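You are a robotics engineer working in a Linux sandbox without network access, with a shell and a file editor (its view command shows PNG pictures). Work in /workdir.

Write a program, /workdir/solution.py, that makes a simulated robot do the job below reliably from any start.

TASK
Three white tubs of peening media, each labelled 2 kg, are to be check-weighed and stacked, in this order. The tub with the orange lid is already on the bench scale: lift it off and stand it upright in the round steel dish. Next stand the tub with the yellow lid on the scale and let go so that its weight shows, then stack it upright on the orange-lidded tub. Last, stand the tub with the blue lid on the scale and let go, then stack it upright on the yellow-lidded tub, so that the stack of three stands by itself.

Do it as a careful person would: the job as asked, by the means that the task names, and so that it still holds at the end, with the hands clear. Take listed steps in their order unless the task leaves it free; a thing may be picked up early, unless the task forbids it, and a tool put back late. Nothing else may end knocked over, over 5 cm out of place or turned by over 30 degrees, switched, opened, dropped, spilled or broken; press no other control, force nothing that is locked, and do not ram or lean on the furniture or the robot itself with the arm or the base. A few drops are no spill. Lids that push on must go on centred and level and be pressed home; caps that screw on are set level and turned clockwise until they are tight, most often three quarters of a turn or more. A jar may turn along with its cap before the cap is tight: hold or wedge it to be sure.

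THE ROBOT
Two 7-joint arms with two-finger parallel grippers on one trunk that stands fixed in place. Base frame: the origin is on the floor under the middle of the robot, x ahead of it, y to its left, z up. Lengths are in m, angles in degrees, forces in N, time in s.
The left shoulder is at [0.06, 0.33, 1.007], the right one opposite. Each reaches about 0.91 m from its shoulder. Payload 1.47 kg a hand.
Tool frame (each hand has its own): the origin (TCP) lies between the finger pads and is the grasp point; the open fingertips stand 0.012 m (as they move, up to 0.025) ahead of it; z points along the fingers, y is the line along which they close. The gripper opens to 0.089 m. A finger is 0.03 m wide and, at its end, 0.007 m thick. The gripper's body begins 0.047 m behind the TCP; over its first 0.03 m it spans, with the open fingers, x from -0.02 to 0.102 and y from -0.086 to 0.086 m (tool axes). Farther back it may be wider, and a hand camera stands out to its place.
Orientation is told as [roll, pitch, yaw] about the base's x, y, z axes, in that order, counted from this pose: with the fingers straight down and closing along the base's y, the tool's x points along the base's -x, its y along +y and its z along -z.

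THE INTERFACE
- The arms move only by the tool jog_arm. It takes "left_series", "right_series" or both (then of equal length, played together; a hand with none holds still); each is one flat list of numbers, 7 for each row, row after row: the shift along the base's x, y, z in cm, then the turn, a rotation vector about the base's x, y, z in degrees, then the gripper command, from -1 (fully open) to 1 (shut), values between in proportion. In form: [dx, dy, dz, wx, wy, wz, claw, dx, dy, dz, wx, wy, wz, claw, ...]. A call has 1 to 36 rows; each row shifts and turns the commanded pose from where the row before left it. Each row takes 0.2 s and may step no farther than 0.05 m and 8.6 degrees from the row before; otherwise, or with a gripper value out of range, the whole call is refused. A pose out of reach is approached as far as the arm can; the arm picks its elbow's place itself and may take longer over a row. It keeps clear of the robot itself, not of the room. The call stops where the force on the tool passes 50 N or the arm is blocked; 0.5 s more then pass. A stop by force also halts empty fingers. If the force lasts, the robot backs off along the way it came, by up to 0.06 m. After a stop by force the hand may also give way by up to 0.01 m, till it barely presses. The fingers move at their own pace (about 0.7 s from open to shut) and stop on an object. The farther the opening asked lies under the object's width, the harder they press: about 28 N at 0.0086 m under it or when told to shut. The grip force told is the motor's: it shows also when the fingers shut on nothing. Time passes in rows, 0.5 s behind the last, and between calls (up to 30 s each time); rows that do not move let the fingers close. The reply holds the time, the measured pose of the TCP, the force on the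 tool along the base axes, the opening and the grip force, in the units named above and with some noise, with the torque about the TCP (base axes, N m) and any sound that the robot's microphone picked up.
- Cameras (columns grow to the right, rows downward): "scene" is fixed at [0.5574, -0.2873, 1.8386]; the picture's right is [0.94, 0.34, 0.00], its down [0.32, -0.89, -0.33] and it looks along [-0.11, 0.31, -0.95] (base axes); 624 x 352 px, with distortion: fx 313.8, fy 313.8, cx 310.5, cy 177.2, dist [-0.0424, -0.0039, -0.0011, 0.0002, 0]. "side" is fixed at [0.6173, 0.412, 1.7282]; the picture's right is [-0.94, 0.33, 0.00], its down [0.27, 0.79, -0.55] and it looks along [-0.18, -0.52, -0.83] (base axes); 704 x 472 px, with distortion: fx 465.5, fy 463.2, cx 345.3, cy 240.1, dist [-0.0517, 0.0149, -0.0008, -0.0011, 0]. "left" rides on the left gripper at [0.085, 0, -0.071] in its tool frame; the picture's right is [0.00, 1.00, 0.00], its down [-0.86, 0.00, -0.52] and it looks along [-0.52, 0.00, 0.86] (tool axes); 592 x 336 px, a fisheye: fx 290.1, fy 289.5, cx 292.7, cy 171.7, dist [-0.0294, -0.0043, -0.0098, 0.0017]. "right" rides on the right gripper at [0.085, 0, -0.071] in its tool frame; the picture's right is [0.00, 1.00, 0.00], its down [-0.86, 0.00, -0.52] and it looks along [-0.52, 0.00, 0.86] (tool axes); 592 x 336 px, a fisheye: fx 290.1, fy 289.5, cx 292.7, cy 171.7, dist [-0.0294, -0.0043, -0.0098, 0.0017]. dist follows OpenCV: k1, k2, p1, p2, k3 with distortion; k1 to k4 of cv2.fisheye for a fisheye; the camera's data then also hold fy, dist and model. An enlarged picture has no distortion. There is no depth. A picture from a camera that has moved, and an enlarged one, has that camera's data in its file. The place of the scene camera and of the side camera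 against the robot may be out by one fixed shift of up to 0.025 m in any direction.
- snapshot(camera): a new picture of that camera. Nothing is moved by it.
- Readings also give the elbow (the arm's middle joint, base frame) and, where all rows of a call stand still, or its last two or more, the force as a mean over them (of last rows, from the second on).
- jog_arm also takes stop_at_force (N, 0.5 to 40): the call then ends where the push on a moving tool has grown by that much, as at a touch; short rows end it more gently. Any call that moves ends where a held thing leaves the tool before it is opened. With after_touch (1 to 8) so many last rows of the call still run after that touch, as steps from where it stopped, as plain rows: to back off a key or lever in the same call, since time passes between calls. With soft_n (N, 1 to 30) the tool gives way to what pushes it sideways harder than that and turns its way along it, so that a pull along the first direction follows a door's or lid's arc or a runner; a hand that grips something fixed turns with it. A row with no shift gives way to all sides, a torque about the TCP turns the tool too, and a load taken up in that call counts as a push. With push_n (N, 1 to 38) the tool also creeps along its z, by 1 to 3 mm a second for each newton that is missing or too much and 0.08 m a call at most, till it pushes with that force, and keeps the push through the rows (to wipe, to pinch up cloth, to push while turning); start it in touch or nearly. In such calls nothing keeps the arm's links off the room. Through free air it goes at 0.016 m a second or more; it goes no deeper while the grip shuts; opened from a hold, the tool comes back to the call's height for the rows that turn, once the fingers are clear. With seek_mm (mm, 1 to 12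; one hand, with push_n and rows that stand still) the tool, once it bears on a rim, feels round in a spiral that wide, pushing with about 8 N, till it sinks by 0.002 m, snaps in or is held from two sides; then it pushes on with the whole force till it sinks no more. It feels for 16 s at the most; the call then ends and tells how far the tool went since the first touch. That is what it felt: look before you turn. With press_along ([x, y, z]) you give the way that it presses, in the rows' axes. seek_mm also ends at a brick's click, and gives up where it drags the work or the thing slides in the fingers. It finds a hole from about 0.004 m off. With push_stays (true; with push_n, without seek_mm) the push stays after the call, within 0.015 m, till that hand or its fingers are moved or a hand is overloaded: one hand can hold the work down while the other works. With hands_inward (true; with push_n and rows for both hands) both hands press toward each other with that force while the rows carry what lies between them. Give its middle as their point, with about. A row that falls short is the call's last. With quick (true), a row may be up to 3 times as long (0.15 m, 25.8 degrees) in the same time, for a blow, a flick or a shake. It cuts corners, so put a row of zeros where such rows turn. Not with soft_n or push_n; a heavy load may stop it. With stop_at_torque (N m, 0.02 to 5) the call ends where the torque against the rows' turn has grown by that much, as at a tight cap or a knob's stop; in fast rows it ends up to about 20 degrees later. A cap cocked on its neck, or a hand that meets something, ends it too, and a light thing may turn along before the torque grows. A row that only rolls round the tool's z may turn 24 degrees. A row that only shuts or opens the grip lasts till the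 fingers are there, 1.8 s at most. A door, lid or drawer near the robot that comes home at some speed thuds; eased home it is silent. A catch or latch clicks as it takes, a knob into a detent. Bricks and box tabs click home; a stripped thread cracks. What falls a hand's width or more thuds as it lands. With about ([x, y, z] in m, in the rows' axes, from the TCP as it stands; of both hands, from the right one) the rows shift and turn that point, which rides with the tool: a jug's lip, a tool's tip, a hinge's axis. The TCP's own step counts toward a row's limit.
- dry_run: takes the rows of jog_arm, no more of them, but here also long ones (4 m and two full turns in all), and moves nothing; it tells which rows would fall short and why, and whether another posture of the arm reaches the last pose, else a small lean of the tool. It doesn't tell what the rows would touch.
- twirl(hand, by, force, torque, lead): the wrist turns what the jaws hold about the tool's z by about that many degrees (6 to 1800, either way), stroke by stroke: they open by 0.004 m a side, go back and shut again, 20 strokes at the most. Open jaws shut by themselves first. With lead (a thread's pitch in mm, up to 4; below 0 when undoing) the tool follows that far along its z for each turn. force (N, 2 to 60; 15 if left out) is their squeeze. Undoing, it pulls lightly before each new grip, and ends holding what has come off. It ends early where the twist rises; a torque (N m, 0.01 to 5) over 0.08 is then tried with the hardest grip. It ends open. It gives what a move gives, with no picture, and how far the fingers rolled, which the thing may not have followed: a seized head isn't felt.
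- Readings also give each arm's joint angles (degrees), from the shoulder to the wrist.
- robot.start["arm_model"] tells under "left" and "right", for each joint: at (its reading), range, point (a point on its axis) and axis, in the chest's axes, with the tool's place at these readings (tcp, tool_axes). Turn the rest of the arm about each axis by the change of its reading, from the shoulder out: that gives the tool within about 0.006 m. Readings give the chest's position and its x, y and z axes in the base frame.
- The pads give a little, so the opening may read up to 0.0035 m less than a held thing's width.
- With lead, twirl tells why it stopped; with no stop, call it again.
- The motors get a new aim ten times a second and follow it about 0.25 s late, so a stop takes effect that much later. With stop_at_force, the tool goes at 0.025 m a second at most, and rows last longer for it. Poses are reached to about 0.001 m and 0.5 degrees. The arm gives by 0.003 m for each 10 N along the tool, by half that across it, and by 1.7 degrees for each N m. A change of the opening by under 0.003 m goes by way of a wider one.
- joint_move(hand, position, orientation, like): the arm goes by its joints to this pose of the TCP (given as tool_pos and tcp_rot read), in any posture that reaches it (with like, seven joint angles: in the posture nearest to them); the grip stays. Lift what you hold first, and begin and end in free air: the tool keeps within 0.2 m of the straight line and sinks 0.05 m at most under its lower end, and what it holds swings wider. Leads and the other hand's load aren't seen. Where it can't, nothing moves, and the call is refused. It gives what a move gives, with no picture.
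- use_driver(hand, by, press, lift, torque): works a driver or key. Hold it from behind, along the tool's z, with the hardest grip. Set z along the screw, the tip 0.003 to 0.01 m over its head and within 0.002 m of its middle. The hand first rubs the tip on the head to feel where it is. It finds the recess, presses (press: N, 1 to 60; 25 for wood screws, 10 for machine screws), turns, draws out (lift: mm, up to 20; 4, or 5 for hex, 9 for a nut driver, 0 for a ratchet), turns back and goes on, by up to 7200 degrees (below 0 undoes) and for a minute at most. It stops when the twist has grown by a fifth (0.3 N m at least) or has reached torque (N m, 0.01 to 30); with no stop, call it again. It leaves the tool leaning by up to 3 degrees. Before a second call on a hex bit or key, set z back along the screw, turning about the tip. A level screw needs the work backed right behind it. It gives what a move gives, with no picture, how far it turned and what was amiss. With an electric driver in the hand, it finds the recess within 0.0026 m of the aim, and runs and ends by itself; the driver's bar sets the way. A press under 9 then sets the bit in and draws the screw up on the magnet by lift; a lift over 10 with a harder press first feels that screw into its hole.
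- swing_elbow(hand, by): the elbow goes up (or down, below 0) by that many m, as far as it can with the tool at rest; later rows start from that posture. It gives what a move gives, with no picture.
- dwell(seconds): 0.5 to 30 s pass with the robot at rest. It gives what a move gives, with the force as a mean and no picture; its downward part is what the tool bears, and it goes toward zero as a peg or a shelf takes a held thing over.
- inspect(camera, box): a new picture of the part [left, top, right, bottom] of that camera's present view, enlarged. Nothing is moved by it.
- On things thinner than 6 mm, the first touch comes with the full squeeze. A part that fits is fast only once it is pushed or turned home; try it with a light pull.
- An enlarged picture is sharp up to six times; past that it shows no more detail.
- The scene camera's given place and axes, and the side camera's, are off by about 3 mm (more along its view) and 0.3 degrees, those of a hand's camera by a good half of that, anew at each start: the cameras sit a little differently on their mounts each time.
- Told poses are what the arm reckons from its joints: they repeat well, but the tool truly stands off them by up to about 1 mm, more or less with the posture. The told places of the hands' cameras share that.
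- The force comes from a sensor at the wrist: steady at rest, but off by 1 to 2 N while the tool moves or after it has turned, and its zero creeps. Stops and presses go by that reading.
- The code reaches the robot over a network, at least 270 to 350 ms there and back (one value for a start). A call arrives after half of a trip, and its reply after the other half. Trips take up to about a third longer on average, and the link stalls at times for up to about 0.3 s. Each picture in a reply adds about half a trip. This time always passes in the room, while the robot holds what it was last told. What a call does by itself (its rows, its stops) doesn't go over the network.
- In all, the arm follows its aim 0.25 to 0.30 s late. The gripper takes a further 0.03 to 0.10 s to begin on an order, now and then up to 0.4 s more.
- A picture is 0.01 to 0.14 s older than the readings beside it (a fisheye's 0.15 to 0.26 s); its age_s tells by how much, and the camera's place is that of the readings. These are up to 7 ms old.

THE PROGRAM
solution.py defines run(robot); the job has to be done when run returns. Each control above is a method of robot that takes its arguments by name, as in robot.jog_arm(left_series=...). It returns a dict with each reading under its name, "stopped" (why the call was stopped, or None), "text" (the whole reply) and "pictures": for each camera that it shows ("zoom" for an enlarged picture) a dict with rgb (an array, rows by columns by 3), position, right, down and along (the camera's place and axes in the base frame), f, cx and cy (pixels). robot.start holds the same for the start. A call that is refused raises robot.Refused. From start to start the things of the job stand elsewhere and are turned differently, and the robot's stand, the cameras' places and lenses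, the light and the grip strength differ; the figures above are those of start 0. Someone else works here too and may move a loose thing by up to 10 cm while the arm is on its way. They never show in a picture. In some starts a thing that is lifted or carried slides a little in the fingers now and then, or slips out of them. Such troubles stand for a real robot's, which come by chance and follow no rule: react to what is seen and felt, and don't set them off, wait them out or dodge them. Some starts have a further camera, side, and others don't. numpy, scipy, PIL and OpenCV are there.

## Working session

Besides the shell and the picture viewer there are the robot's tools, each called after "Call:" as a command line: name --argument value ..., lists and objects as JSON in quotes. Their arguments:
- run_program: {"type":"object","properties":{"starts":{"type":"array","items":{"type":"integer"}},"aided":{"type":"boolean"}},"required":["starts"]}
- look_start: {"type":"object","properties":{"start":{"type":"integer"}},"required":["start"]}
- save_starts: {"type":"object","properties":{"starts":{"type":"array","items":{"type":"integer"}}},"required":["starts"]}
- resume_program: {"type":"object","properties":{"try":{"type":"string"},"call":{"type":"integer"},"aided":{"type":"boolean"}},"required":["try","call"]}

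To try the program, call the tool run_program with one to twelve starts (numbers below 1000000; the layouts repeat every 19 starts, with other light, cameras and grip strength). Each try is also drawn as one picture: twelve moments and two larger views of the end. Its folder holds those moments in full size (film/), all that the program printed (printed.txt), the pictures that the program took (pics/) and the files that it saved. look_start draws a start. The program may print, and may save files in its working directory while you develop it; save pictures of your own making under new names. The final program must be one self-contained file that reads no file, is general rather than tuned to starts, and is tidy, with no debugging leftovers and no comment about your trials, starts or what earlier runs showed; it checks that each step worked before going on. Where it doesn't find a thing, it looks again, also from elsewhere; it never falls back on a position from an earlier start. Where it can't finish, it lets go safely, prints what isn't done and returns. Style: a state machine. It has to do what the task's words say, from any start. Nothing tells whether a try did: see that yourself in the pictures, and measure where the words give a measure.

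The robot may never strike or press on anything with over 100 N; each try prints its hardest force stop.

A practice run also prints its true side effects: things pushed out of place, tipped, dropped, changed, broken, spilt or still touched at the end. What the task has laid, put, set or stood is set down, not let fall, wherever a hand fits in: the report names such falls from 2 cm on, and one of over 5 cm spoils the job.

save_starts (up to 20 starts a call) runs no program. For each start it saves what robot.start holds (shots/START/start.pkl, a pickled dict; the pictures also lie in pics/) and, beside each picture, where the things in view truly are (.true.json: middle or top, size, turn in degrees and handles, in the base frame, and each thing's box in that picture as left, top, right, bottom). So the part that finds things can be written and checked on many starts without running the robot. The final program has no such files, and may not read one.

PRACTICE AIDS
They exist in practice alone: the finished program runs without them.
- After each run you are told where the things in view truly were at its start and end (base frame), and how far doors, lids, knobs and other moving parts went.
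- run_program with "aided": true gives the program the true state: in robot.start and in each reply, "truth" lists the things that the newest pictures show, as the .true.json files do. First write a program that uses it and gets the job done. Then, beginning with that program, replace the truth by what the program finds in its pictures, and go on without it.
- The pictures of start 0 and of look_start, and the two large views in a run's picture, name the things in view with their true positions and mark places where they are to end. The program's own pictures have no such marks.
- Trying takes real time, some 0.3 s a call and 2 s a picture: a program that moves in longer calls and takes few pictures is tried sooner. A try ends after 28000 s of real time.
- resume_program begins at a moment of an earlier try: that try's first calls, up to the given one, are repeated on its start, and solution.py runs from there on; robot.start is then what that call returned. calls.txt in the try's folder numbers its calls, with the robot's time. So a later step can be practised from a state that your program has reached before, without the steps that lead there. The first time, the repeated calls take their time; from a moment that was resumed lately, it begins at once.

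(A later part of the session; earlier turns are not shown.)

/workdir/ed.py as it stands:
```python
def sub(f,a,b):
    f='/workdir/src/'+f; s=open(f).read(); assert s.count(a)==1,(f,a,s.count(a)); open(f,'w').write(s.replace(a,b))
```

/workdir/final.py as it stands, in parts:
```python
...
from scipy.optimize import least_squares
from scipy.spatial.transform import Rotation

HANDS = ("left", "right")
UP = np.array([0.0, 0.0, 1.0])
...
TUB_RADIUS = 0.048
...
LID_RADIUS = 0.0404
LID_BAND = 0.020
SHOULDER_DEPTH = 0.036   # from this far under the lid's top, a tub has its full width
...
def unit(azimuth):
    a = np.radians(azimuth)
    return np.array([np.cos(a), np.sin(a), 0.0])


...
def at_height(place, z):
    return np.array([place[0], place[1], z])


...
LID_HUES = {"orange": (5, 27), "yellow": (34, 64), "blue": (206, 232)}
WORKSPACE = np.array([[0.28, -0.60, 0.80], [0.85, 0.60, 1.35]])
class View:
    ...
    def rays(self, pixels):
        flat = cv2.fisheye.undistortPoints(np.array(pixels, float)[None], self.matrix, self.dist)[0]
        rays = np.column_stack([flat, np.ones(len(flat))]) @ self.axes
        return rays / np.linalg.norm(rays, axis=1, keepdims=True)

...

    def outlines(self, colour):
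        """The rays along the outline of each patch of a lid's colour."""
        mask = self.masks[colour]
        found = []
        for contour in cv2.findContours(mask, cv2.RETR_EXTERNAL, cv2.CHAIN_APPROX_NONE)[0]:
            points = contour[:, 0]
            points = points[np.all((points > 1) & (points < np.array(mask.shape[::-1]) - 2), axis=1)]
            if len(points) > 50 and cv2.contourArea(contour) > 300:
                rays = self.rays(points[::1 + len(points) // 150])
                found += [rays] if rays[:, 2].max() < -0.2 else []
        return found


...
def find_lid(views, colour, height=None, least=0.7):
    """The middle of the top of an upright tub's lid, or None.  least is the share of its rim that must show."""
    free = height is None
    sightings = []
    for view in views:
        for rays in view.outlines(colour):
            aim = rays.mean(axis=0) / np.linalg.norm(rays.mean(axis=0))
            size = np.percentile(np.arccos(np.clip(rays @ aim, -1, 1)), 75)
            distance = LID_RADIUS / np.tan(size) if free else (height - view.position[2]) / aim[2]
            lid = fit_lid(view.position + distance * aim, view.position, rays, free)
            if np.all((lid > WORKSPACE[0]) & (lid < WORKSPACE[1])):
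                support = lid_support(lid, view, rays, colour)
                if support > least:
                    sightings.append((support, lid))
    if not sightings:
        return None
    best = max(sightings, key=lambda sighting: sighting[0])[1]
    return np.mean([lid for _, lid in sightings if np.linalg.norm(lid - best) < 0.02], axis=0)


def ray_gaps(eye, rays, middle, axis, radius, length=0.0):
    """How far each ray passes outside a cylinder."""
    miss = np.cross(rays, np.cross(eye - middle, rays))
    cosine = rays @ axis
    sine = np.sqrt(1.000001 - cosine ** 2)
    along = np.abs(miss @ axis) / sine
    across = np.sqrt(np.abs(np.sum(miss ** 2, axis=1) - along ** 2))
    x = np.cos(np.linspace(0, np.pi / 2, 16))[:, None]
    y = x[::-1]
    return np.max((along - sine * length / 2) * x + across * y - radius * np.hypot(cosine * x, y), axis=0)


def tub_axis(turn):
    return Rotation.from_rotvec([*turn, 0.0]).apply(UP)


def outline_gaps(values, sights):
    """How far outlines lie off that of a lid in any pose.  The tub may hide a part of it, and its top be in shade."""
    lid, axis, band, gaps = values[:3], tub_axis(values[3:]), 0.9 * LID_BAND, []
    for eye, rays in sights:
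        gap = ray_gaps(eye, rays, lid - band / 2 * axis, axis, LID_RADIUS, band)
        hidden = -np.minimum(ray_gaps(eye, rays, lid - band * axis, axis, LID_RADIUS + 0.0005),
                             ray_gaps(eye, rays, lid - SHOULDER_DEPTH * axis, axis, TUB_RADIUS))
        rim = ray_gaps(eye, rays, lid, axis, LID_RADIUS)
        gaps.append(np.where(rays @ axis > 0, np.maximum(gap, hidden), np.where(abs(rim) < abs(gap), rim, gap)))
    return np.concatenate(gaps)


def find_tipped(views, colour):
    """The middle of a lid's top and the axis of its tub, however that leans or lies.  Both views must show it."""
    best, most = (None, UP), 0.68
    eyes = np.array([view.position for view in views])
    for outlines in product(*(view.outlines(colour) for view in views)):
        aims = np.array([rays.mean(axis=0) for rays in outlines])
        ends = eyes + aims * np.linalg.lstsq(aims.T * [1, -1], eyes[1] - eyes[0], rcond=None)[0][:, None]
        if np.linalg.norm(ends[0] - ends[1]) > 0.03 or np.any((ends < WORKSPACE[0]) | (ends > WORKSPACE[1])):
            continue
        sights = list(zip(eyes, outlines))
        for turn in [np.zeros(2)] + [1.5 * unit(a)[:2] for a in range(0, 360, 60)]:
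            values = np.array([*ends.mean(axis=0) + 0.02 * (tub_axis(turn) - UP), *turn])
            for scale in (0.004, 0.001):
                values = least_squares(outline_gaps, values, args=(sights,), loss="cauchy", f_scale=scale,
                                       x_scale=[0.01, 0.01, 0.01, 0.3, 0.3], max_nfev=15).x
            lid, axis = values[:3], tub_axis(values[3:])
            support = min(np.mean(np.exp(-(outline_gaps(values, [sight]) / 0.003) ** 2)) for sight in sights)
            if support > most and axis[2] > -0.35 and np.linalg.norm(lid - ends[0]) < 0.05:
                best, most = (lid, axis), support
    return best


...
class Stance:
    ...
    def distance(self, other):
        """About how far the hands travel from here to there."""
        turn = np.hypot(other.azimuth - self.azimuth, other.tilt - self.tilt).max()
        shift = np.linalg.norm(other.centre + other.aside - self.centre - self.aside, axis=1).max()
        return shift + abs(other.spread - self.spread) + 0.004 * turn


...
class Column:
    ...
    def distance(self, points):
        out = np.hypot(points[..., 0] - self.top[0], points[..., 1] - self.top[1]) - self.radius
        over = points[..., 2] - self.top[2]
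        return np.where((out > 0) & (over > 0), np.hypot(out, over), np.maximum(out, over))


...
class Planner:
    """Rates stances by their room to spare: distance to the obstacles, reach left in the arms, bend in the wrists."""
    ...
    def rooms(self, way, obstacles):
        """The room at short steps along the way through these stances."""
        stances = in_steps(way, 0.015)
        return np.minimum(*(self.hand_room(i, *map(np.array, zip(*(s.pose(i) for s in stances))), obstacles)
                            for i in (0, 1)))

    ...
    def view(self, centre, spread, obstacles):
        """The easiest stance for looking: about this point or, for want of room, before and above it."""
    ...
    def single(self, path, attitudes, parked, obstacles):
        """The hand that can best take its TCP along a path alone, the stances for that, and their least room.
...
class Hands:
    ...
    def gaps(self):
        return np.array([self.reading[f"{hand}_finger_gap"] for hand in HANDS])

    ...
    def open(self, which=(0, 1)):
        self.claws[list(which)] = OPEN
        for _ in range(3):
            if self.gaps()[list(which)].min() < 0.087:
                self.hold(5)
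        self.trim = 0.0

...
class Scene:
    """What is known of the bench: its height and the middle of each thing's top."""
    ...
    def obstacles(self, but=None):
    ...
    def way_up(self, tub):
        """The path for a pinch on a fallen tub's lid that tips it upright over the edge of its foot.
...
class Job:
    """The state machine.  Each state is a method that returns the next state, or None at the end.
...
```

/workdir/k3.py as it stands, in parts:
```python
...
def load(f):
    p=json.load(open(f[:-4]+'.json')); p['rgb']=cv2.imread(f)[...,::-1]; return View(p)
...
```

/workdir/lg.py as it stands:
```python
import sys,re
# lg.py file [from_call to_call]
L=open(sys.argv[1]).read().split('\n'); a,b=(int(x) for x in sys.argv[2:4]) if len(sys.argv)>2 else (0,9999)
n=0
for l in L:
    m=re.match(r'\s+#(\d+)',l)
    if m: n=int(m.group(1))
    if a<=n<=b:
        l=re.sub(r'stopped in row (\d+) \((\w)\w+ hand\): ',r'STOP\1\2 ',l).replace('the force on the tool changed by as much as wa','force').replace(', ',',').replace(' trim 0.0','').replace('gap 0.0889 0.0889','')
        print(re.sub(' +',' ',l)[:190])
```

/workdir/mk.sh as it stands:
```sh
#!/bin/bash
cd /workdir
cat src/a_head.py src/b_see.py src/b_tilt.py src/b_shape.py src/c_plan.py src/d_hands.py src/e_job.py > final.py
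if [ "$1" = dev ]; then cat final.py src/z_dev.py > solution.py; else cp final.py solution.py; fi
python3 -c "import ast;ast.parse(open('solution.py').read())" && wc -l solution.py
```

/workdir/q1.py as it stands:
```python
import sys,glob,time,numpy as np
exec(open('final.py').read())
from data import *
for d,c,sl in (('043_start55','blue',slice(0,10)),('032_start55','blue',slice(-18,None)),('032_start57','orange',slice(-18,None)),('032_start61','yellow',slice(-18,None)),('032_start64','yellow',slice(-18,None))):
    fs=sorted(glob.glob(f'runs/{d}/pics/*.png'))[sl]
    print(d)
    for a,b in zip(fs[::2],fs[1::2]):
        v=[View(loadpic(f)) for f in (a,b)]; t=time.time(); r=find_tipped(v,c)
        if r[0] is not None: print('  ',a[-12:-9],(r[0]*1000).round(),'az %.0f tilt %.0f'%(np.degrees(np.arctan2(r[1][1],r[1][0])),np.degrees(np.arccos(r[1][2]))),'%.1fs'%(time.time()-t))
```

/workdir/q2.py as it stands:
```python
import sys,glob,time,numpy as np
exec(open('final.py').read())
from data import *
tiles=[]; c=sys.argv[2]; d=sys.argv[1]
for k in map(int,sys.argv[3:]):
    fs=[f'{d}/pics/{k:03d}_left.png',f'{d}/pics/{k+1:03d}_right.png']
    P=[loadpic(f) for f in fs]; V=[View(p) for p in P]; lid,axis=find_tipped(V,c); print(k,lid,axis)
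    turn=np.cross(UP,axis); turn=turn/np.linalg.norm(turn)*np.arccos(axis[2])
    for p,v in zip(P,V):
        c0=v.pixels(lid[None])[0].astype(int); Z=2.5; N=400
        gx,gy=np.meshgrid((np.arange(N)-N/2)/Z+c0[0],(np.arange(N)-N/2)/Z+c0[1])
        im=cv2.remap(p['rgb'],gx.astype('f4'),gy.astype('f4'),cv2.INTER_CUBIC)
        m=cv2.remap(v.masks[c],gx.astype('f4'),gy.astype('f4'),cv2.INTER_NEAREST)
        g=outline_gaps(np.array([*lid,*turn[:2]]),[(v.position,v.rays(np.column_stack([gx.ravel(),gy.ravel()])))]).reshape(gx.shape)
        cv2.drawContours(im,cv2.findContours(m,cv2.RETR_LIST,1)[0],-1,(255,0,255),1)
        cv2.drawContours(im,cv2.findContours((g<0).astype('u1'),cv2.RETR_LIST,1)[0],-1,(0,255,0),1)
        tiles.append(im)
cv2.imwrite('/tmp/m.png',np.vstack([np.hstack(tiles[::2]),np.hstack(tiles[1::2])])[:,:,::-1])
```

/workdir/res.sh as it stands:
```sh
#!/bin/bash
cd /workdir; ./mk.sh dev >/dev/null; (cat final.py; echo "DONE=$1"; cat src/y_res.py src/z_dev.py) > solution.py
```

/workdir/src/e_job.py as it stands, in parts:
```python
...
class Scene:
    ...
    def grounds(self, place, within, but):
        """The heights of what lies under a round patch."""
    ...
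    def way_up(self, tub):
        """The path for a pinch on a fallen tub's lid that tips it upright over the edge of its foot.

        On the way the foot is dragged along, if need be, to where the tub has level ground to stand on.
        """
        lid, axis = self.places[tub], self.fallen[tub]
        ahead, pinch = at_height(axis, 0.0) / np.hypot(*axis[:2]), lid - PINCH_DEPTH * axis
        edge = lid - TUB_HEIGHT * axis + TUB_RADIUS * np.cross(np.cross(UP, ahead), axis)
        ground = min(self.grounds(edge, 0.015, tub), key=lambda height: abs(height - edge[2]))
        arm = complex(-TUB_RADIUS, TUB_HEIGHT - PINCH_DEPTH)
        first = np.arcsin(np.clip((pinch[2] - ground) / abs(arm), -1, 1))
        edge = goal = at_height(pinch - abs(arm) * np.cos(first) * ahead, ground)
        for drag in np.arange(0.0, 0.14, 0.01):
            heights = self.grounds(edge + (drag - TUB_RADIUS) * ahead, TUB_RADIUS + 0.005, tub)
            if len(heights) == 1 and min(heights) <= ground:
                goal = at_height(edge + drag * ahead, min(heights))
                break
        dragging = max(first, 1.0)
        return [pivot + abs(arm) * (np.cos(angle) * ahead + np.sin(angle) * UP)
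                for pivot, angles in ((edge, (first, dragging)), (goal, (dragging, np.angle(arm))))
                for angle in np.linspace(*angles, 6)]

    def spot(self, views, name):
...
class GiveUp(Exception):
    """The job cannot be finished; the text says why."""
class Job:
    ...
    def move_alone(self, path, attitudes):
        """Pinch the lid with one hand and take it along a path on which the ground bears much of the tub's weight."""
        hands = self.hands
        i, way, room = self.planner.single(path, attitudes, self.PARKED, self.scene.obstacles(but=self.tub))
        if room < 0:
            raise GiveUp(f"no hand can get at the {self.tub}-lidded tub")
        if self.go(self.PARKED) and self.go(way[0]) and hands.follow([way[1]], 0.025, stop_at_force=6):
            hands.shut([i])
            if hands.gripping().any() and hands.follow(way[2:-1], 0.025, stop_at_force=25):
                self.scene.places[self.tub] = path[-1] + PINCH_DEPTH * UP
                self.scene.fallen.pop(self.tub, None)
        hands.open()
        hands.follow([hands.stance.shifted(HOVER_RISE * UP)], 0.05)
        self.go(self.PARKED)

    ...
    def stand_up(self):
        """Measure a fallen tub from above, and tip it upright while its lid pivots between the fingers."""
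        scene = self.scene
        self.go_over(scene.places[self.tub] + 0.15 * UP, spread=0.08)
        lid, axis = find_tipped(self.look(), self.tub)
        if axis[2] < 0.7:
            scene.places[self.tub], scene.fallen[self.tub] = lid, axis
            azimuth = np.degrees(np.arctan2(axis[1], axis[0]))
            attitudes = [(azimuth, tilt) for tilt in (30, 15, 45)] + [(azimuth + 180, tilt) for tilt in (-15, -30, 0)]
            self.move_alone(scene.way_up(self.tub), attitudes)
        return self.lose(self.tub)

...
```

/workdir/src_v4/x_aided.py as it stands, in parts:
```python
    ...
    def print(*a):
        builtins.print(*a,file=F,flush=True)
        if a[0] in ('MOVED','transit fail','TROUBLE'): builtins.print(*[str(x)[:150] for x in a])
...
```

```bash
cd /workdir && python3 - <<'EOF'
from ed import sub
sub('b_tilt.py','''  The tub may hide a part of it, and its top be in shade."""
''','''  Seen from its foot, the tub hides a part of it."""
''')
sub('b_tilt.py','''        rim = ray_gaps(eye, rays, lid, axis, LID_RADIUS)
        gaps.append(np.where(rays @ axis > 0, np.maximum(gap, hidden), np.where(abs(rim) < abs(gap), rim, gap)))
''','''        gaps.append(np.where(rays @ axis > 0, np.maximum(gap, hidden), gap))
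''')
sub('b_tilt.py','product(*(view.outlines(colour) for view in views))','product(*(view.outlines(view.mask_in_shade(colour)) for view in views))')
sub('b_see.py','''    def outlines(self, colour):
        """The rays along the outline of each patch of a lid's colour."""
        mask = self.masks[colour]
''','''    def mask_in_shade(self, colour):
        """A mask that takes in a lid's top when it stands on edge, where blue looks dark and nearly grey."""
        hue, saturation, value = cv2.split(self.hsv)
        dim = (np.abs(hue - np.mean(LID_HUES[colour])) < 18) & (saturation > 0.16) & (value < 0.42) & (colour == "blue")
        return self.masks[colour] | cv2.morphologyEx(dim.astype(np.uint8), cv2.MORPH_OPEN, np.ones((4, 4), np.uint8))

    def outlines(self, mask):
        """The rays along the outline of each patch in a mask."""
''')
sub('b_see.py','view.outlines(colour):','view.outlines(view.masks[colour]):')
EOF
./mk.sh dev; sed -i 's/m=cv2.remap(v.masks\[c\]/m=cv2.remap(v.mask_in_shade(c)/' q2.py; sed -i "s/^exec(open('final.py').read())/exec(open('final.py').read().replace('            if support > most and','            DBG and print(\"      \",(lid*1000).round(),axis.round(2),round(support,2))\\\\n            if support > most and')); DBG=len(sys.argv)>9/" q2.py; python3 q2.py runs/043_start55 blue 191 194 204; python3 q1.py
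```

```text
1309 solution.py
191 [ 0.62787427 -0.32143271  0.93990847] [ 0.39254032 -0.88911937 -0.23532709]
194 [ 0.63978234 -0.34293562  0.89515486] [ 0.39653121 -0.91752165 -0.03028223]
204 [ 0.64378065 -0.33668421  0.87956237] [ 0.41006882 -0.86054608 -0.30216552]
043_start55
   191 [ 628. -321.  940.] az -66 tilt 104 2.6s
   194 [ 640. -343.  895.] az -67 tilt 92 3.3s
   204 [ 644. -337.  880.] az -65 tilt 108 3.0s
   207 [ 643. -341.  897.] az -68 tilt 90 3.6s
   211 [ 644. -336.  878.] az -63 tilt 109 3.0s
032_start55
   156 [ 643. -348.  887.] az -66 tilt 87 3.3s
   159 [ 630. -322.  932.] az -67 tilt 94 4.1s
   166 [ 646. -354.  886.] az -68 tilt 83 2.9s
   173 [ 594.  -91. 1335.] az -9 tilt 85 1.3s
032_start57
   034 [673.   3. 908.] az 65 tilt 84 2.7s
   038 [672.   1. 911.] az 64 tilt 86 1.4s
   041 [672.  -4. 912.] az 64 tilt 92 2.5s
   049 [669.  -2. 919.] az 65 tilt 93 0.5s
   053 [672.  -2. 911.] az 65 tilt 91 0.6s
   056 [670.  -4. 916.] az 64 tilt 92 0.7s
032_start61
   142 [638. -24. 915.] az 67 tilt 92 2.7s
   145 [639. -23. 915.] az 67 tilt 91 2.4s
   149 [639. -24. 914.] az 66 tilt 93 2.2s
   155 [638. -21. 918.] az 66 tilt 91 0.5s
   159 [636. -24. 915.] az 67 tilt 92 2.3s
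   162 [639. -23. 916.] az 67 tilt 92 1.2s
032_start64
   180 [667. -78. 910.] az 10 tilt 88 2.2s
   183 [662. -78. 919.] az 7 tilt 91 2.1s
   196 [661. -78. 921.] az 7 tilt 93 1.9s
   199 [662. -76. 921.] az 9 tilt 91 0.9s
```

View /tmp/m.png

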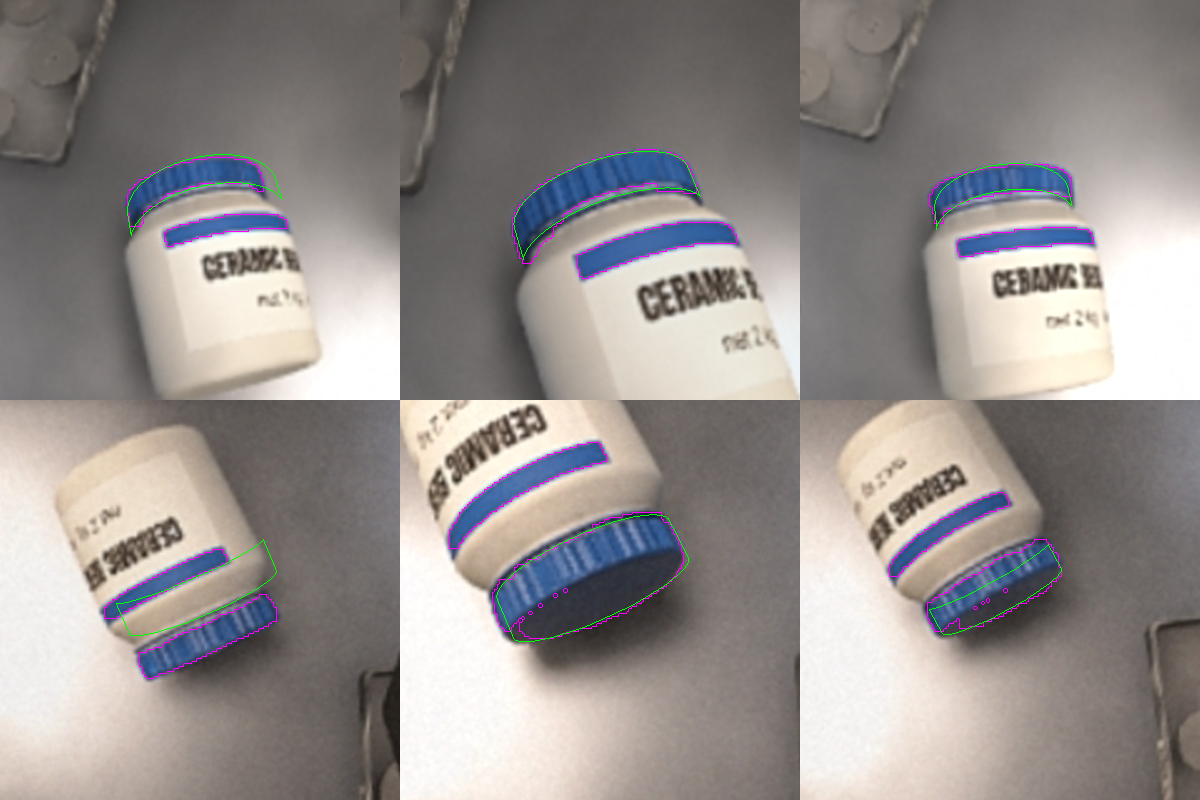

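```bash
cd /workdir && python3 - <<'EOF'
from ed import sub
s=open('src/b_see.py').read()
a=s.index('    def mask_in_shade('); b=s.index('    def outlines(')
s=s[:a]+'''    def patches(self, colour):
        """For each patch of a lid's colour: rays through it and round it, and which of them go through it.

        The top of a blue lid that stands on edge looks dark and nearly grey, and is taken in as well.
        """
        hue, saturation, value = cv2.split(self.hsv)
        dim = (colour == "blue") & (np.abs(hue - np.mean(LID_HUES[colour])) < 18) & (saturation > 0.16) & (value < 0.42)
        mask = self.masks[colour] | cv2.morphologyEx(dim.astype(np.uint8), cv2.MORPH_OPEN, np.ones((4, 4), np.uint8))
        _, labels, stats, _ = cv2.connectedComponentsWithStats(mask)
        for label in np.flatnonzero(stats[1:, 4] > 300) + 1:
            corner, size = stats[label, :2], stats[label, 2:4]
            (left, top), (right, bottom) = np.clip([corner - 12, corner + size + 12], 0, mask.shape[::-1])
            step = 1 + size.max() // 30
            rows, columns = np.mgrid[top:bottom:step, left:right:step].reshape(2, -1)
            yield self.position, self.rays(np.column_stack([columns, rows])), labels[rows, columns] == label

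'''+s[b:]
open('src/b_see.py','w').write(s)
sub('b_see.py','''    def outlines(self, mask):
        """The rays along the outline of each patch in a mask."""
''','''    def outlines(self, colour):
        """The rays along the outline of each patch of a lid's colour."""
        mask = self.masks[colour]
''')
sub('b_see.py','view.outlines(view.masks[colour]):','view.outlines(colour):')
s=open('src/b_tilt.py').read()
s=s[:s.index('def tub_axis')].replace('np.pi / 2, 16','np.pi / 2, 10')+'''def tub_pose(values):
    return values[:3], Rotation.from_rotvec([*values[3:], 0.0]).apply(UP)


def lid_shows(values, eye, rays, blur):
    """How far each ray sees a lid in this pose, from 0 to 1.  Seen from its foot, the tub hides a part of it."""
    (lid, axis), band = tub_pose(values), 0.9 * LID_BAND
    gap = ray_gaps(eye, rays, lid - band / 2 * axis, axis, LID_RADIUS, band)
    tub = np.minimum(ray_gaps(eye, rays, lid - band * axis, axis, LID_RADIUS),
                     ray_gaps(eye, rays, lid - SHOULDER_DEPTH * axis, axis, TUB_RADIUS))
    return expit(-gap / blur) * np.where(rays @ axis > 0, expit(tub / blur), 1.0)


def find_tipped(views, colour):
    """The middle of a lid's top and the axis of its tub, however that leans or lies.  Both views must show it."""
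    def misfit(values, patches, blur):
        return np.concatenate([lid_shows(values, eye, rays, blur) - inside for eye, rays, inside in patches])

    best, least = (None, UP), 0.3
    for pair in product(*(view.patches(colour) for view in views)):
        eyes, aims = np.array([(eye, rays[inside].mean(axis=0)) for eye, rays, inside in pair]).transpose(1, 0, 2)
        ends = eyes + aims * np.linalg.lstsq(aims.T * [1, -1], eyes[1] - eyes[0], rcond=None)[0][:, None]
        if np.linalg.norm(ends[0] - ends[1]) > 0.03 or np.any((ends < WORKSPACE[0]) | (ends > WORKSPACE[1])):
            continue
        for turn in [np.zeros(2)] + [1.5 * unit(a)[:2] for a in range(0, 360, 60)]:
            values = np.array([*ends.mean(axis=0) - 0.01 * np.linalg.norm(turn) * UP, *turn])
            for blur in (0.002, 0.0007):
                values = least_squares(misfit, values, args=(pair, blur), x_scale=[0.01] * 3 + [0.3] * 2, max_nfev=12).x
            error = max(np.abs(misfit(values, [patch], 0.0002)).sum() / patch[2].sum() for patch in pair)
            if error < least and tub_pose(values)[1][2] > -0.35:
                best, least = tub_pose(values), error
    return best
'''
open('src/b_tilt.py','w').write(s)
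sub('a_head.py','from scipy.spatial.transform import Rotation\n','from scipy.spatial.transform import Rotation\nfrom scipy.special import expit\n')
EOF
./mk.sh dev; sed -i "s/^exec(open('final.py').read())/exec(open('final.py').read().replace('    return best\\\\n\\\\n\\\\ndef circle','    return (*best,least)\\\\ndef circle').replace('(None, UP), 0.3','(None, UP), 0.6'))/; s/'%.1fs'%(time.time()-t))/'%.1fs'%(time.time()-t),round(r[2],2))/" q1.py; python3 q1.py
```

```text
1318 solution.py
043_start55
   191 [ 639. -343.  895.] az -67 tilt 94 7.4s 0.22
   194 [ 639. -343.  896.] az -66 tilt 92 4.5s 0.19
   204 [ 644. -342.  894.] az -67 tilt 93 5.1s 0.15
   207 [ 642. -342.  898.] az -68 tilt 90 4.7s 0.21
   211 [ 644. -342.  895.] az -66 tilt 93 4.1s 0.17
032_start55
   156 [ 643. -347.  890.] az -66 tilt 87 4.2s 0.2
   159 [ 640. -344.  893.] az -65 tilt 93 6.5s 0.19
   166 [ 646. -353.  889.] az -67 tilt 82 7.6s 0.26
032_start57
   034 [672.   2. 911.] az 64 tilt 85 5.5s 0.2
   038 [671.  -0. 912.] az 65 tilt 88 5.3s 0.15
   041 [672.  -2. 913.] az 65 tilt 89 4.6s 0.12
   049 [669.  -1. 921.] az 65 tilt 91 4.8s 0.45
   053 [672.  -3. 913.] az 64 tilt 91 2.4s 0.14
   056 [670.  -3. 919.] az 64 tilt 91 2.7s 0.07
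032_start61
   142 [639. -24. 917.] az 68 tilt 91 4.4s 0.16
   145 [638. -23. 916.] az 67 tilt 91 5.1s 0.14
   149 [637. -23. 916.] az 66 tilt 92 5.4s 0.28
   155 [637. -21. 919.] az 66 tilt 90 1.6s 0.06
   159 [638. -23. 916.] az 67 tilt 90 5.6s 0.14
   162 [638. -22. 917.] az 67 tilt 91 4.6s 0.09
032_start64
   180 [668. -77. 912.] az 10 tilt 85 4.7s 0.18
   183 [662. -78. 920.] az 8 tilt 89 2.5s 0.18
   189 [637. -83. 893.] az 8 tilt 102 1.5s 0.6
   196 [661. -78. 921.] az 8 tilt 92 2.4s 0.17
   199 [662. -75. 923.] az 8 tilt 90 2.5s 0.2
```

```bash
cd /workdir && sed -i 's/(None, UP), 0.3$/(None, UP), 0.36/' src/b_tilt.py && ./res.sh 3
```

```text
(no output)
```

Call:
resume_program --try "032_start55" --call 153 --aided true

```text
start 55: the program ran to its end; ended at 587 s after 100 calls; force stops 0; side effects: none; picture: runs/044_start55/film.png
truly, at the start (base frame, m): coarse steel shot tub middle [0.58, -0.07, 0.928], turned -90.0 degrees; steel parts dish middle [0.6, 0.11, 0.871], turned -90.0 degrees; fine steel shot tub middle [0.6, 0.25, 0.91], turned -90.0 degrees; bench scale middle [0.58, -0.07, 0.859], turned -90.0 degrees; ceramic bead tub middle [0.59, -0.23, 0.91], turned -90.0 degrees; bench scale tare button middle [0.494, -0.125, 0.869], slid to -0.0 (shut 0.0, open 0.002)
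truly, at the end (base frame, m): coarse steel shot tub middle [0.598, 0.105, 0.924], turned -75.0 degrees; steel parts dish middle [0.6, 0.11, 0.871], turned -90.0 degrees; fine steel shot tub middle [0.597, 0.102, 1.044], turned -23.0 degrees; bench scale middle [0.582, -0.07, 0.859], turned -89.0 degrees; ceramic bead tub middle [0.597, 0.101, 1.164], turned -137.0 degrees; bench scale tare button middle [0.496, -0.126, 0.869], slid to -0.0 (shut 0.0, open 0.002)
truly, parts that move: bench scale tare button slides from 0 (shut) to 2 (open) mm: -0 at the start, -0 to -0 on the way, -0 at the end; stop button slides from 0 (shut) to 4 (open) mm: -0 at the start, -0 to -0 on the way, -0 at the end; start button slides from 0 (shut) to 4 (open) mm: -0 at the start, -0 to -0 on the way, -0 at the end; zero count button slides from 0 (shut) to 4 (open) mm: -0 at the start, -0 to -0 on the way, -0 at the end; main switch turns from 0 (shut) to 90 (open) degrees: 90 at the start, 90 to 90 on the way, 90 at the end
Done: the tubs are weighed and stand stacked in the dish.
tries [0, 0, 0, 2, 2, 1] {} {'search': 2, 'stand_up': 1} t 585.9
```

```bash
cd /workdir && python3 lg.py $(ls -d runs/* | tail -1)/log.txt 1 32
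```

```text
 #1 t=340.3 tcp[587,-288,1190] F[[-0.2,0.1,-0.4],[-0.5,0.3,0.1]] gap 0.0889 0.0884 
 sees blue [639,-343,896] err [25,-56,-64]
next_step None None done 3
stand_up blue None done 3
 #4 t=351.7 tcp[631,-343,1033] F[[0.0,0.2,-0.4],[-0.3,0.3,-0.1]] gap 0.0889 0.0884 
 #7 t=364.9 tcp[353,0,1256] F[[-0.3,0.3,-0.3],[-0.4,0.3,-0.1]] gap 0.0889 0.0884 
 #8 t=370.4 tcp[494,-32,1118] F[[0.0,0.2,-0.3],[-0.3,0.1,-0.2]] gap 0.0889 0.0884 
 #9 t=375.7 tcp[494,-32,1076] F[[-0.1,-0.2,-0.2],[0.1,-0.1,0.1]] gap 0.0889 0.0884 
 #10 t=378.1 tcp[495,-33,1077] F[[-0.2,0.1,0.1],[2.0,-2.1,1.8]] gap 0.0889 0.0803 true [615,-286,961] tilt 90 
 #11 t=384.5 tcp[490,-21,1104] F[[0.1,0.1,0.5],[-1.2,1.8,-11.4]] gap 0.0889 0.0801 true [608,-269,1008] tilt 51 
 #12 t=390.8 tcp[470,26,1108] F[[0.0,0.3,0.0],[-0.5,-2.7,-12.0]] gap 0.0889 0.0801 true [581,-205,971] tilt 0 
 #13 t=393.8 tcp[469,26,1108] F[[0.2,0.6,0.2],[-0.2,0.1,-1.8]] 
 #14 t=396.9 tcp[468,28,1163] F[[0.3,0.3,-0.2],[-0.2,0.2,-0.1]] 
 #15 t=402.1 tcp[352,0,1255] F[[0.1,0.4,0.1],[-0.3,0.2,-0.2]] 
 sees blue [585,-216,970] err [5,-10,0]
search blue None done 3
 #16 t=408.0 tcp[564,-216,1189] F[[0.2,0.2,0.2],[-0.3,0.4,-0.1]] 
 sees blue [581,-207,984] err [1,-1,14]
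next_step blue None done 3
check_goal blue scale done 3
 #19 t=414.5 tcp[578,-86,1030] F[[0.4,0.3,-0.0],[-0.2,0.4,-0.0]] 
 sees scale [583,-71,868] err [1,-1,0]
approach blue scale done 3
 #22 t=419.9 tcp[579,-208,1026] F[[0.4,0.4,0.0],[-0.2,0.4,0.0]] 
 #25 t=424.0 tcp[579,-208,1009] F[[0.3,0.4,-0.1],[-0.2,0.3,-0.0]] 
 sees blue [581,-206,968] err [1,0,-2]
grip blue scale done 3 [125. -60.] [35. 55.] 5
 #28 t=427.3 tcp[579,-207,1010] F[[0.2,0.4,0.2],[-0.2,0.2,-0.0]] 
 #29 t=432.6 tcp[580,-207,955] F[[0.2,0.4,0.0],[-0.2,0.2,-0.3]] 
 #32 t=436.3 tcp[581,-208,957] F[[0.1,0.2,0.2],[-0.0,-3.8,3.9]] gap 0.0801 0.0783 true [580,-205,970] tilt 0 
lift blue scale done 3
```

```bash
cd /workdir && ./res.sh 2
```

```text
(no output)
```

Call:
resume_program --try "032_start61" --call 141 --aided true

```text
start 61: the program ran to its end; ended at 326 s after 8 calls; force stops 0; side effects: shot stock tipped; shot stock was dropped, not set down; picture: runs/045_start61/film.png
truly, at the start (base frame, m): coarse steel shot tub middle [0.63, -0.07, 0.928], turned -90.0 degrees; steel parts dish middle [0.65, 0.11, 0.871], turned -90.0 degrees; fine steel shot tub middle [0.65, 0.25, 0.91], turned -90.0 degrees; bench scale middle [0.63, -0.07, 0.859], turned -90.0 degrees; ceramic bead tub middle [0.64, -0.23, 0.91], turned -90.0 degrees
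truly, at the end (base frame, m): coarse steel shot tub middle [0.647, 0.105, 0.924], turned -85.0 degrees; steel parts dish middle [0.65, 0.11, 0.871], turned -90.0 degrees; fine steel shot tub middle [0.612, -0.08, 0.916], turned -23.0 degrees; bench scale middle [0.63, -0.07, 0.859], turned -90.0 degrees; ceramic bead tub middle [0.64, -0.23, 0.91], turned -90.0 degrees; bench scale tare button middle [0.544, -0.125, 0.869], slid to -0.0 (shut 0.0, open 0.002)
truly, parts that move: bench scale tare button slides from 0 (shut) to 2 (open) mm: -0 at the start, -0 to -0 on the way, -0 at the end
Stopped: no hand can get at the yellow-lidded tub. Not done: stand the yellow-lidded tub on the orange-lidded tub; stand the blue-lidded tub on the scale; stand the blue-lidded tub on the yellow-lidded tub.
tries [0, 0, 1, 0, 0, 0] {} {'search': 1, 'stand_up': 1} t 326.3
```

Call:
resume_program --try "032_start64" --call 174 --aided true

```text
start 64: the program ran to its end; ended at 628 s after 116 calls; force stops 0; side effects: none; picture: runs/046_start64/film.png
truly, at the start (base frame, m): coarse steel shot tub middle [0.53, -0.12, 0.928], turned -90.0 degrees; steel parts dish middle [0.55, 0.06, 0.871], turned -90.0 degrees; fine steel shot tub middle [0.55, 0.2, 0.91], turned -90.0 degrees; bench scale middle [0.53, -0.12, 0.859], turned -90.0 degrees; ceramic bead tub middle [0.54, -0.28, 0.91], turned -90.0 degrees; bench scale tare button middle [0.444, -0.175, 0.869], slid to -0.0 (shut 0.0, open 0.002)
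truly, at the end (base frame, m): coarse steel shot tub middle [0.549, 0.059, 0.924], turned -110.0 degrees; steel parts dish middle [0.55, 0.06, 0.871], turned -90.0 degrees; fine steel shot tub middle [0.549, 0.059, 1.044], turned -66.0 degrees; bench scale middle [0.53, -0.12, 0.859], turned -90.0 degrees; ceramic bead tub middle [0.549, 0.059, 1.164], turned -124.0 degrees; bench scale tare button middle [0.444, -0.175, 0.869], slid to -0.0 (shut 0.0, open 0.002)
truly, parts that move: bench scale tare button slides from 0 (shut) to 2 (open) mm: -0 at the start, -0 to -0 on the way, -0 at the end; start button slides from 0 (shut) to 4 (open) mm: -0 at the start, -0 to -0 on the way, -0 at the end; stop button slides from 0 (shut) to 4 (open) mm: -0 at the start, -0 to -0 on the way, -0 at the end
Done: the tubs are weighed and stand stacked in the dish.
tries [0, 0, 1, 1, 2, 1] {} {'turn_back': 1} t 626.5
```

```bash
cd /workdir && for d in $(ls -d runs/* | tail -2); do echo $d; python3 lg.py $d/log.txt 1 17 | grep -E "STOP|sees|true|!!|reach"; done; ./res.sh 0
```

```text
runs/045_start61
 sees yellow [638,-23,915] err [26,57,-60]
runs/046_start64
 sees orange [551,60,984] err [2,1,0]
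 sees dish [552,61,892] err [2,1,0]
 sees yellow [532,-103,988] err [2,2,0]
 #11 t=397.8 tcp[532,-103,975] F[[-0.3,0.1,3.1],[-0.2,0.6,2.4]] gap 0.08 0.08 true [532,-103,988] tilt 0 
 #12 t=400.4 tcp[532,-104,982] F[[-0.5,0.0,-6.5],[0.4,-0.5,-14.1]] gap 0.08 0.08 true [533,-105,995] tilt 0 
 #13 t=402.1 tcp[532,-104,982] F[[0.4,-0.3,-8.2],[-0.4,-0.1,-12.2]] gap 0.08 0.08 trim 1.9 true [533,-104,995] tilt 0 
 #14 t=406.6 tcp[537,-50,1120] F[[-1.7,3.8,-5.8],[1.4,-4.0,-14.9]] gap 0.0784 0.08 trim 1.9 true [538,-52,1130] tilt 0 
 #15 t=408.2 tcp[537,-50,1120] F[[-1.3,3.6,-8.5],[1.3,-4.0,-12.0]] gap 0.0784 0.08 trim 4.2 true [538,-52,1129] tilt 0 
```

```bash
cd /workdir && cat > q6.py <<'EOF'
import sys,pickle,numpy as np
exec(open('final.py').read())
np.set_printoptions(precision=3,suppress=True)
st=pickle.load(open('shots/0/start.pkl','rb')); P=Planner(st); print(P.arms[0])
def mk(sx,sy):
    S=Scene(); S.bench=.85; S.missing=[]
    S.places=dict(scale=np.array([sx,sy,.868]),dish=np.array([sx+.02,sy+.18,.892]),orange=np.array([sx+.02,sy+.18,.984]),blue=np.array([sx+.01,sy-.16,.97]))
    return S
if __name__=='__main__':
    S=mk(.63,-.07); S.places['yellow']=np.array([.638,-.023,.915]); S.fallen['yellow']=unit(67)
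    path=S.way_up('yellow'); print(np.array(path)[[0,5,6,11]])
    for att in [(67,t) for t in (0,15,30,45)]+[(247,t) for t in (0,-15,-30)]:
        i,way,room=P.single(path,[att],Job.PARKED,S.obstacles('yellow'))
        print(att,i,round(room*1e3),(P.rooms(way,[])*1e3).round()[::3],(P.rooms(way,S.obstacles('yellow'))*1e3).round()[::3])
EOF
python3 q6.py
```

```text
{'shoulder': array([0.06 , 0.33 , 1.007]), 'upper': np.float64(0.29767730850704766), 'fore': np.float64(0.3511681221295578), 'crank': np.float64(0.2225506539436707), 'behind': np.float64(0.2467821000000001), 'offset': np.float64(0.07594338540774322)}
[[ 0.634 -0.032  0.915]
 [ 0.616 -0.074  0.969]
 [ 0.651  0.009  0.969]
 [ 0.607 -0.095  0.978]]
(67, 0) 0 -34 [ -7.   7.  18.   5.  -2.   5.   5.  -3.  -9. -14. -28.] [ -7.   7.  18.   5.  -2.   5.   5.  -3.  -9. -14. -28.]
(67, 15) 0 -17 [  4.  17.  28.  17.  11.  14.  12.   8.   5.   3. -11.] [  4.  17.  25.  17.  11.  14.  12.   8.   5.   3. -11.]
(67, 30) 0 0 [13. 25. 30. 27. 22. 21. 18. 17. 17. 18.  5.] [13. 19.  3. 27. 22. 21. 18. 17. 17. 18.  5.]
(67, 45) 0 -11 [21. 30. 30. 30. 30. 27. 22. 23. 26. 29. 24.] [ 21.   2. -11.  11.  29.   4.  -0.  14.  26.  29.  24.]
(247, 0) 1 0 [23. 30. 30. 30. 30. 23.  6. 27. 30. 30. 30.] [23. 19.  2. 27. 30. 23.  6. 27. 30. 30. 30.]
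(247, -15) 1 -53 [-28. -14.  -3.   6.   7. -23. -53. -32.  -8.  20.  19.] [-28. -14. -12.   6.   7. -23. -53. -32.  -8.  20.  19.]
(247, -30) 1 -103 [-75. -63. -53. -42. -42. -78. -96. -72. -44. -15. -29.] [-75. -63. -53. -42. -42. -78. -96. -72. -44. -15. -29.]
```

```bash
cd /workdir && python3 - <<'EOF'
from ed import sub
sub('e_job.py','''            heights = self.grounds(edge + (drag - TUB_RADIUS) * ahead, TUB_RADIUS + 0.005, tub)
            if len(heights) == 1 and min(heights) <= ground:
                goal = at_height(edge + drag * ahead, min(heights))
                break
        dragging = max(first, 1.0)
        return [pivot + abs(arm) * (np.cos(angle) * ahead + np.sin(angle) * UP)
                for pivot, angles in ((edge, (first, dragging)), (goal, (dragging, np.angle(arm))))
                for angle in np.linspace(*angles, 6)]
''','''            middle = edge + (drag - TUB_RADIUS) * ahead
            level = max(self.grounds(middle, TUB_RADIUS + 0.005, tub))
            if level <= ground and self.grounds(middle, 0.025, tub) == {level}:
                goal = at_height(edge + drag * ahead, level)
                break
        return [edge + min(k / 5, 1) * (goal - edge) + abs(arm) * (np.cos(angle) * ahead + np.sin(angle) * UP)
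                for k, angle in enumerate(np.linspace(first, np.angle(arm), 11))]
''')
sub('e_job.py','''            attitudes = [(azimuth, tilt) for tilt in (30, 15, 45)] + [(azimuth + 180, tilt) for tilt in (-15, -30, 0)]
''','''            attitudes = [(azimuth, tilt) for tilt in (30, 22, 38, 15)] + [(azimuth + 180, -tilt) for tilt in (15, 30, 0)]
''')
sub('e_job.py','''        if room < 0:
            raise GiveUp(f"no hand''','''        if room < -0.01:
            raise GiveUp(f"no hand''')
EOF
./mk.sh dev; cat > q7.py <<'EOF'
exec(open('q6.py').read().split("if __name__")[0])
rng=np.random.default_rng(0); R=[]
while len(R)<200:
    sx,sy=rng.choice([.53,.58,.63]),rng.choice([-.07,-.12]); S=mk(sx,sy); tub=rng.choice(['yellow','blue'])
    if tub=='blue': S.places['yellow']=S.places['orange']+[0,0,.12]
    c=np.array([sx+rng.uniform(-.07,.08),sy+rng.uniform(-.25,.4),0]); az=rng.uniform(0,360); a=unit(az)
    G=set().union(*(S.grounds(c+k*a,.03,tub) for k in(-.03,0,.03)))
    if max(G)>.872 or min(o.distance(at_height(c+k*a,.88)) for o in S.obstacles(tub) for k in(-.03,.04))<.05: continue
    S.places[tub]=at_height(c+.06*a,max(G)+.048); S.fallen[tub]=a; path=S.way_up(tub)
    att=[(az,t) for t in (30,22,38,15)]+[(az+180,-t) for t in (15,30,0)]
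    i,way,room=P.single(path,att,Job.PARKED,S.obstacles(tub)); R.append((room,az,*S.places[tub][:2],i,way[0].tilt[i],min(P.rooms(way,[])),min(P.rooms(way[1:-1],[]))))
R=np.array(R); print((R[:,0]>0).mean(),(R[:,0]>-.01).mean()); print(R[R[:,0]<-.01].round(3)[:25])
EOF
python3 q7.py
```

```text
1317 solution.py
{'shoulder': array([0.06 , 0.33 , 1.007]), 'upper': np.float64(0.29767730850704766), 'fore': np.float64(0.3511681221295578), 'crank': np.float64(0.2225506539436707), 'behind': np.float64(0.2467821000000001), 'offset': np.float64(0.07594338540774322)}
0.83 0.905
[[ -0.057 352.688   0.746  -0.052   1.      0.     -0.057  -0.033]
 [ -0.038  61.568   0.738  -0.089   1.      0.     -0.038  -0.035]
 [ -0.012  72.781   0.592  -0.055   0.     15.     -0.008   0.012]
 [ -0.039  59.322   0.731  -0.066   1.      0.     -0.039  -0.02 ]
 [ -0.06  303.485   0.741  -0.092   1.     15.     -0.06   -0.059]
 [ -0.026 270.554   0.514   0.215   0.      0.      0.03    0.03 ]
 [ -0.012 334.624   0.689  -0.266   1.     15.     -0.012   0.014]
 [ -0.017  62.578   0.528  -0.016   0.     15.      0.03    0.03 ]
 [ -0.019 308.366   0.712  -0.205   1.     15.     -0.019   0.006]
 [ -0.052 327.873   0.714  -0.113   1.     15.     -0.052  -0.028]
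 [ -0.028  59.351   0.552  -0.069   0.     15.      0.027   0.03 ]
 [ -0.022 339.098   0.693  -0.219   1.     15.     -0.022   0.002]
 [ -0.044  38.395   0.725  -0.033   1.      0.     -0.044  -0.021]
 [ -0.028 309.562   0.721  -0.206   1.     15.     -0.028  -0.003]
 [ -0.018 349.385   0.758   0.22    0.      0.     -0.018   0.005]
 [ -0.02  275.41    0.569   0.22    0.      0.      0.03    0.03 ]
 [ -0.02   98.875   0.687  -0.029   1.      0.     -0.02   -0.015]
 [ -0.012  66.348   0.686  -0.036   1.      0.     -0.012  -0.008]
 [ -0.02  356.75    0.769  -0.359   1.      0.     -0.02    0.003]]
```

```bash
cd /workdir && ls && cat mk.sh res.sh && wc -l src/*.py
```

```text
com.py
data.py
e1.py
e2.py
e3.py
e4.py
e5.py
e6.py
e7.py
e8.py
ed.py
fallback_v1.py
fallback_v2.py
fallback_v3.py
fin.py
final.py
jh.py
jl.py
k1.py
k2.py
k3.py
k4.py
k5.pkl
k5.py
k6.py
lg.py
lib.py
mid.sh
mk.sh
mos.py
p1.py
p10.py
p11.py
p12.py
p13.py
p14.py
p15.py
p16.py
p2.py
p3.py
p4.py
p5.py
p6.py
p7.py
p8.py
p9.py
pics
probe.py
q1.py
q2.py
q3.py
q4.py
q5.py
q6.py
q7.py
rel.py
res.sh
runs
shots
sl.py
sm.py
solution.py
src
src_v1
src_v2
src_v3
src_v4
start0
t1.py
t2.py
t3.py
t4.py
t5.py
t6.py
zerr.py
#!/bin/bash
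cd /workdir
cat src/a_head.py src/b_see.py src/b_tilt.py src/b_shape.py src/c_plan.py src/d_hands.py src/e_job.py > final.py
if [ "$1" = dev ]; then cat final.py src/z_dev.py > solution.py; else cp final.py solution.py; fi
python3 -c "import ast;ast.parse(open('solution.py').read())" && wc -l solution.py
#!/bin/bash
cd /workdir; ./mk.sh dev >/dev/null; (cat final.py; echo "DONE=$1"; cat src/y_res.py src/z_dev.py) > solution.py
   49 src/a_head.py
  133 src/b_see.py
   61 src/b_shape.py
   46 src/b_tilt.py
  289 src/c_plan.py
  183 src/d_hands.py
  501 src/e_job.py
   64 src/x_aided.py
   13 src/y_awk.py
   22 src/y_mid.py
   26 src/y_one.py
   10 src/y_pin.py
   17 src/y_res.py
   55 src/z_dev.py
 1469 total
```

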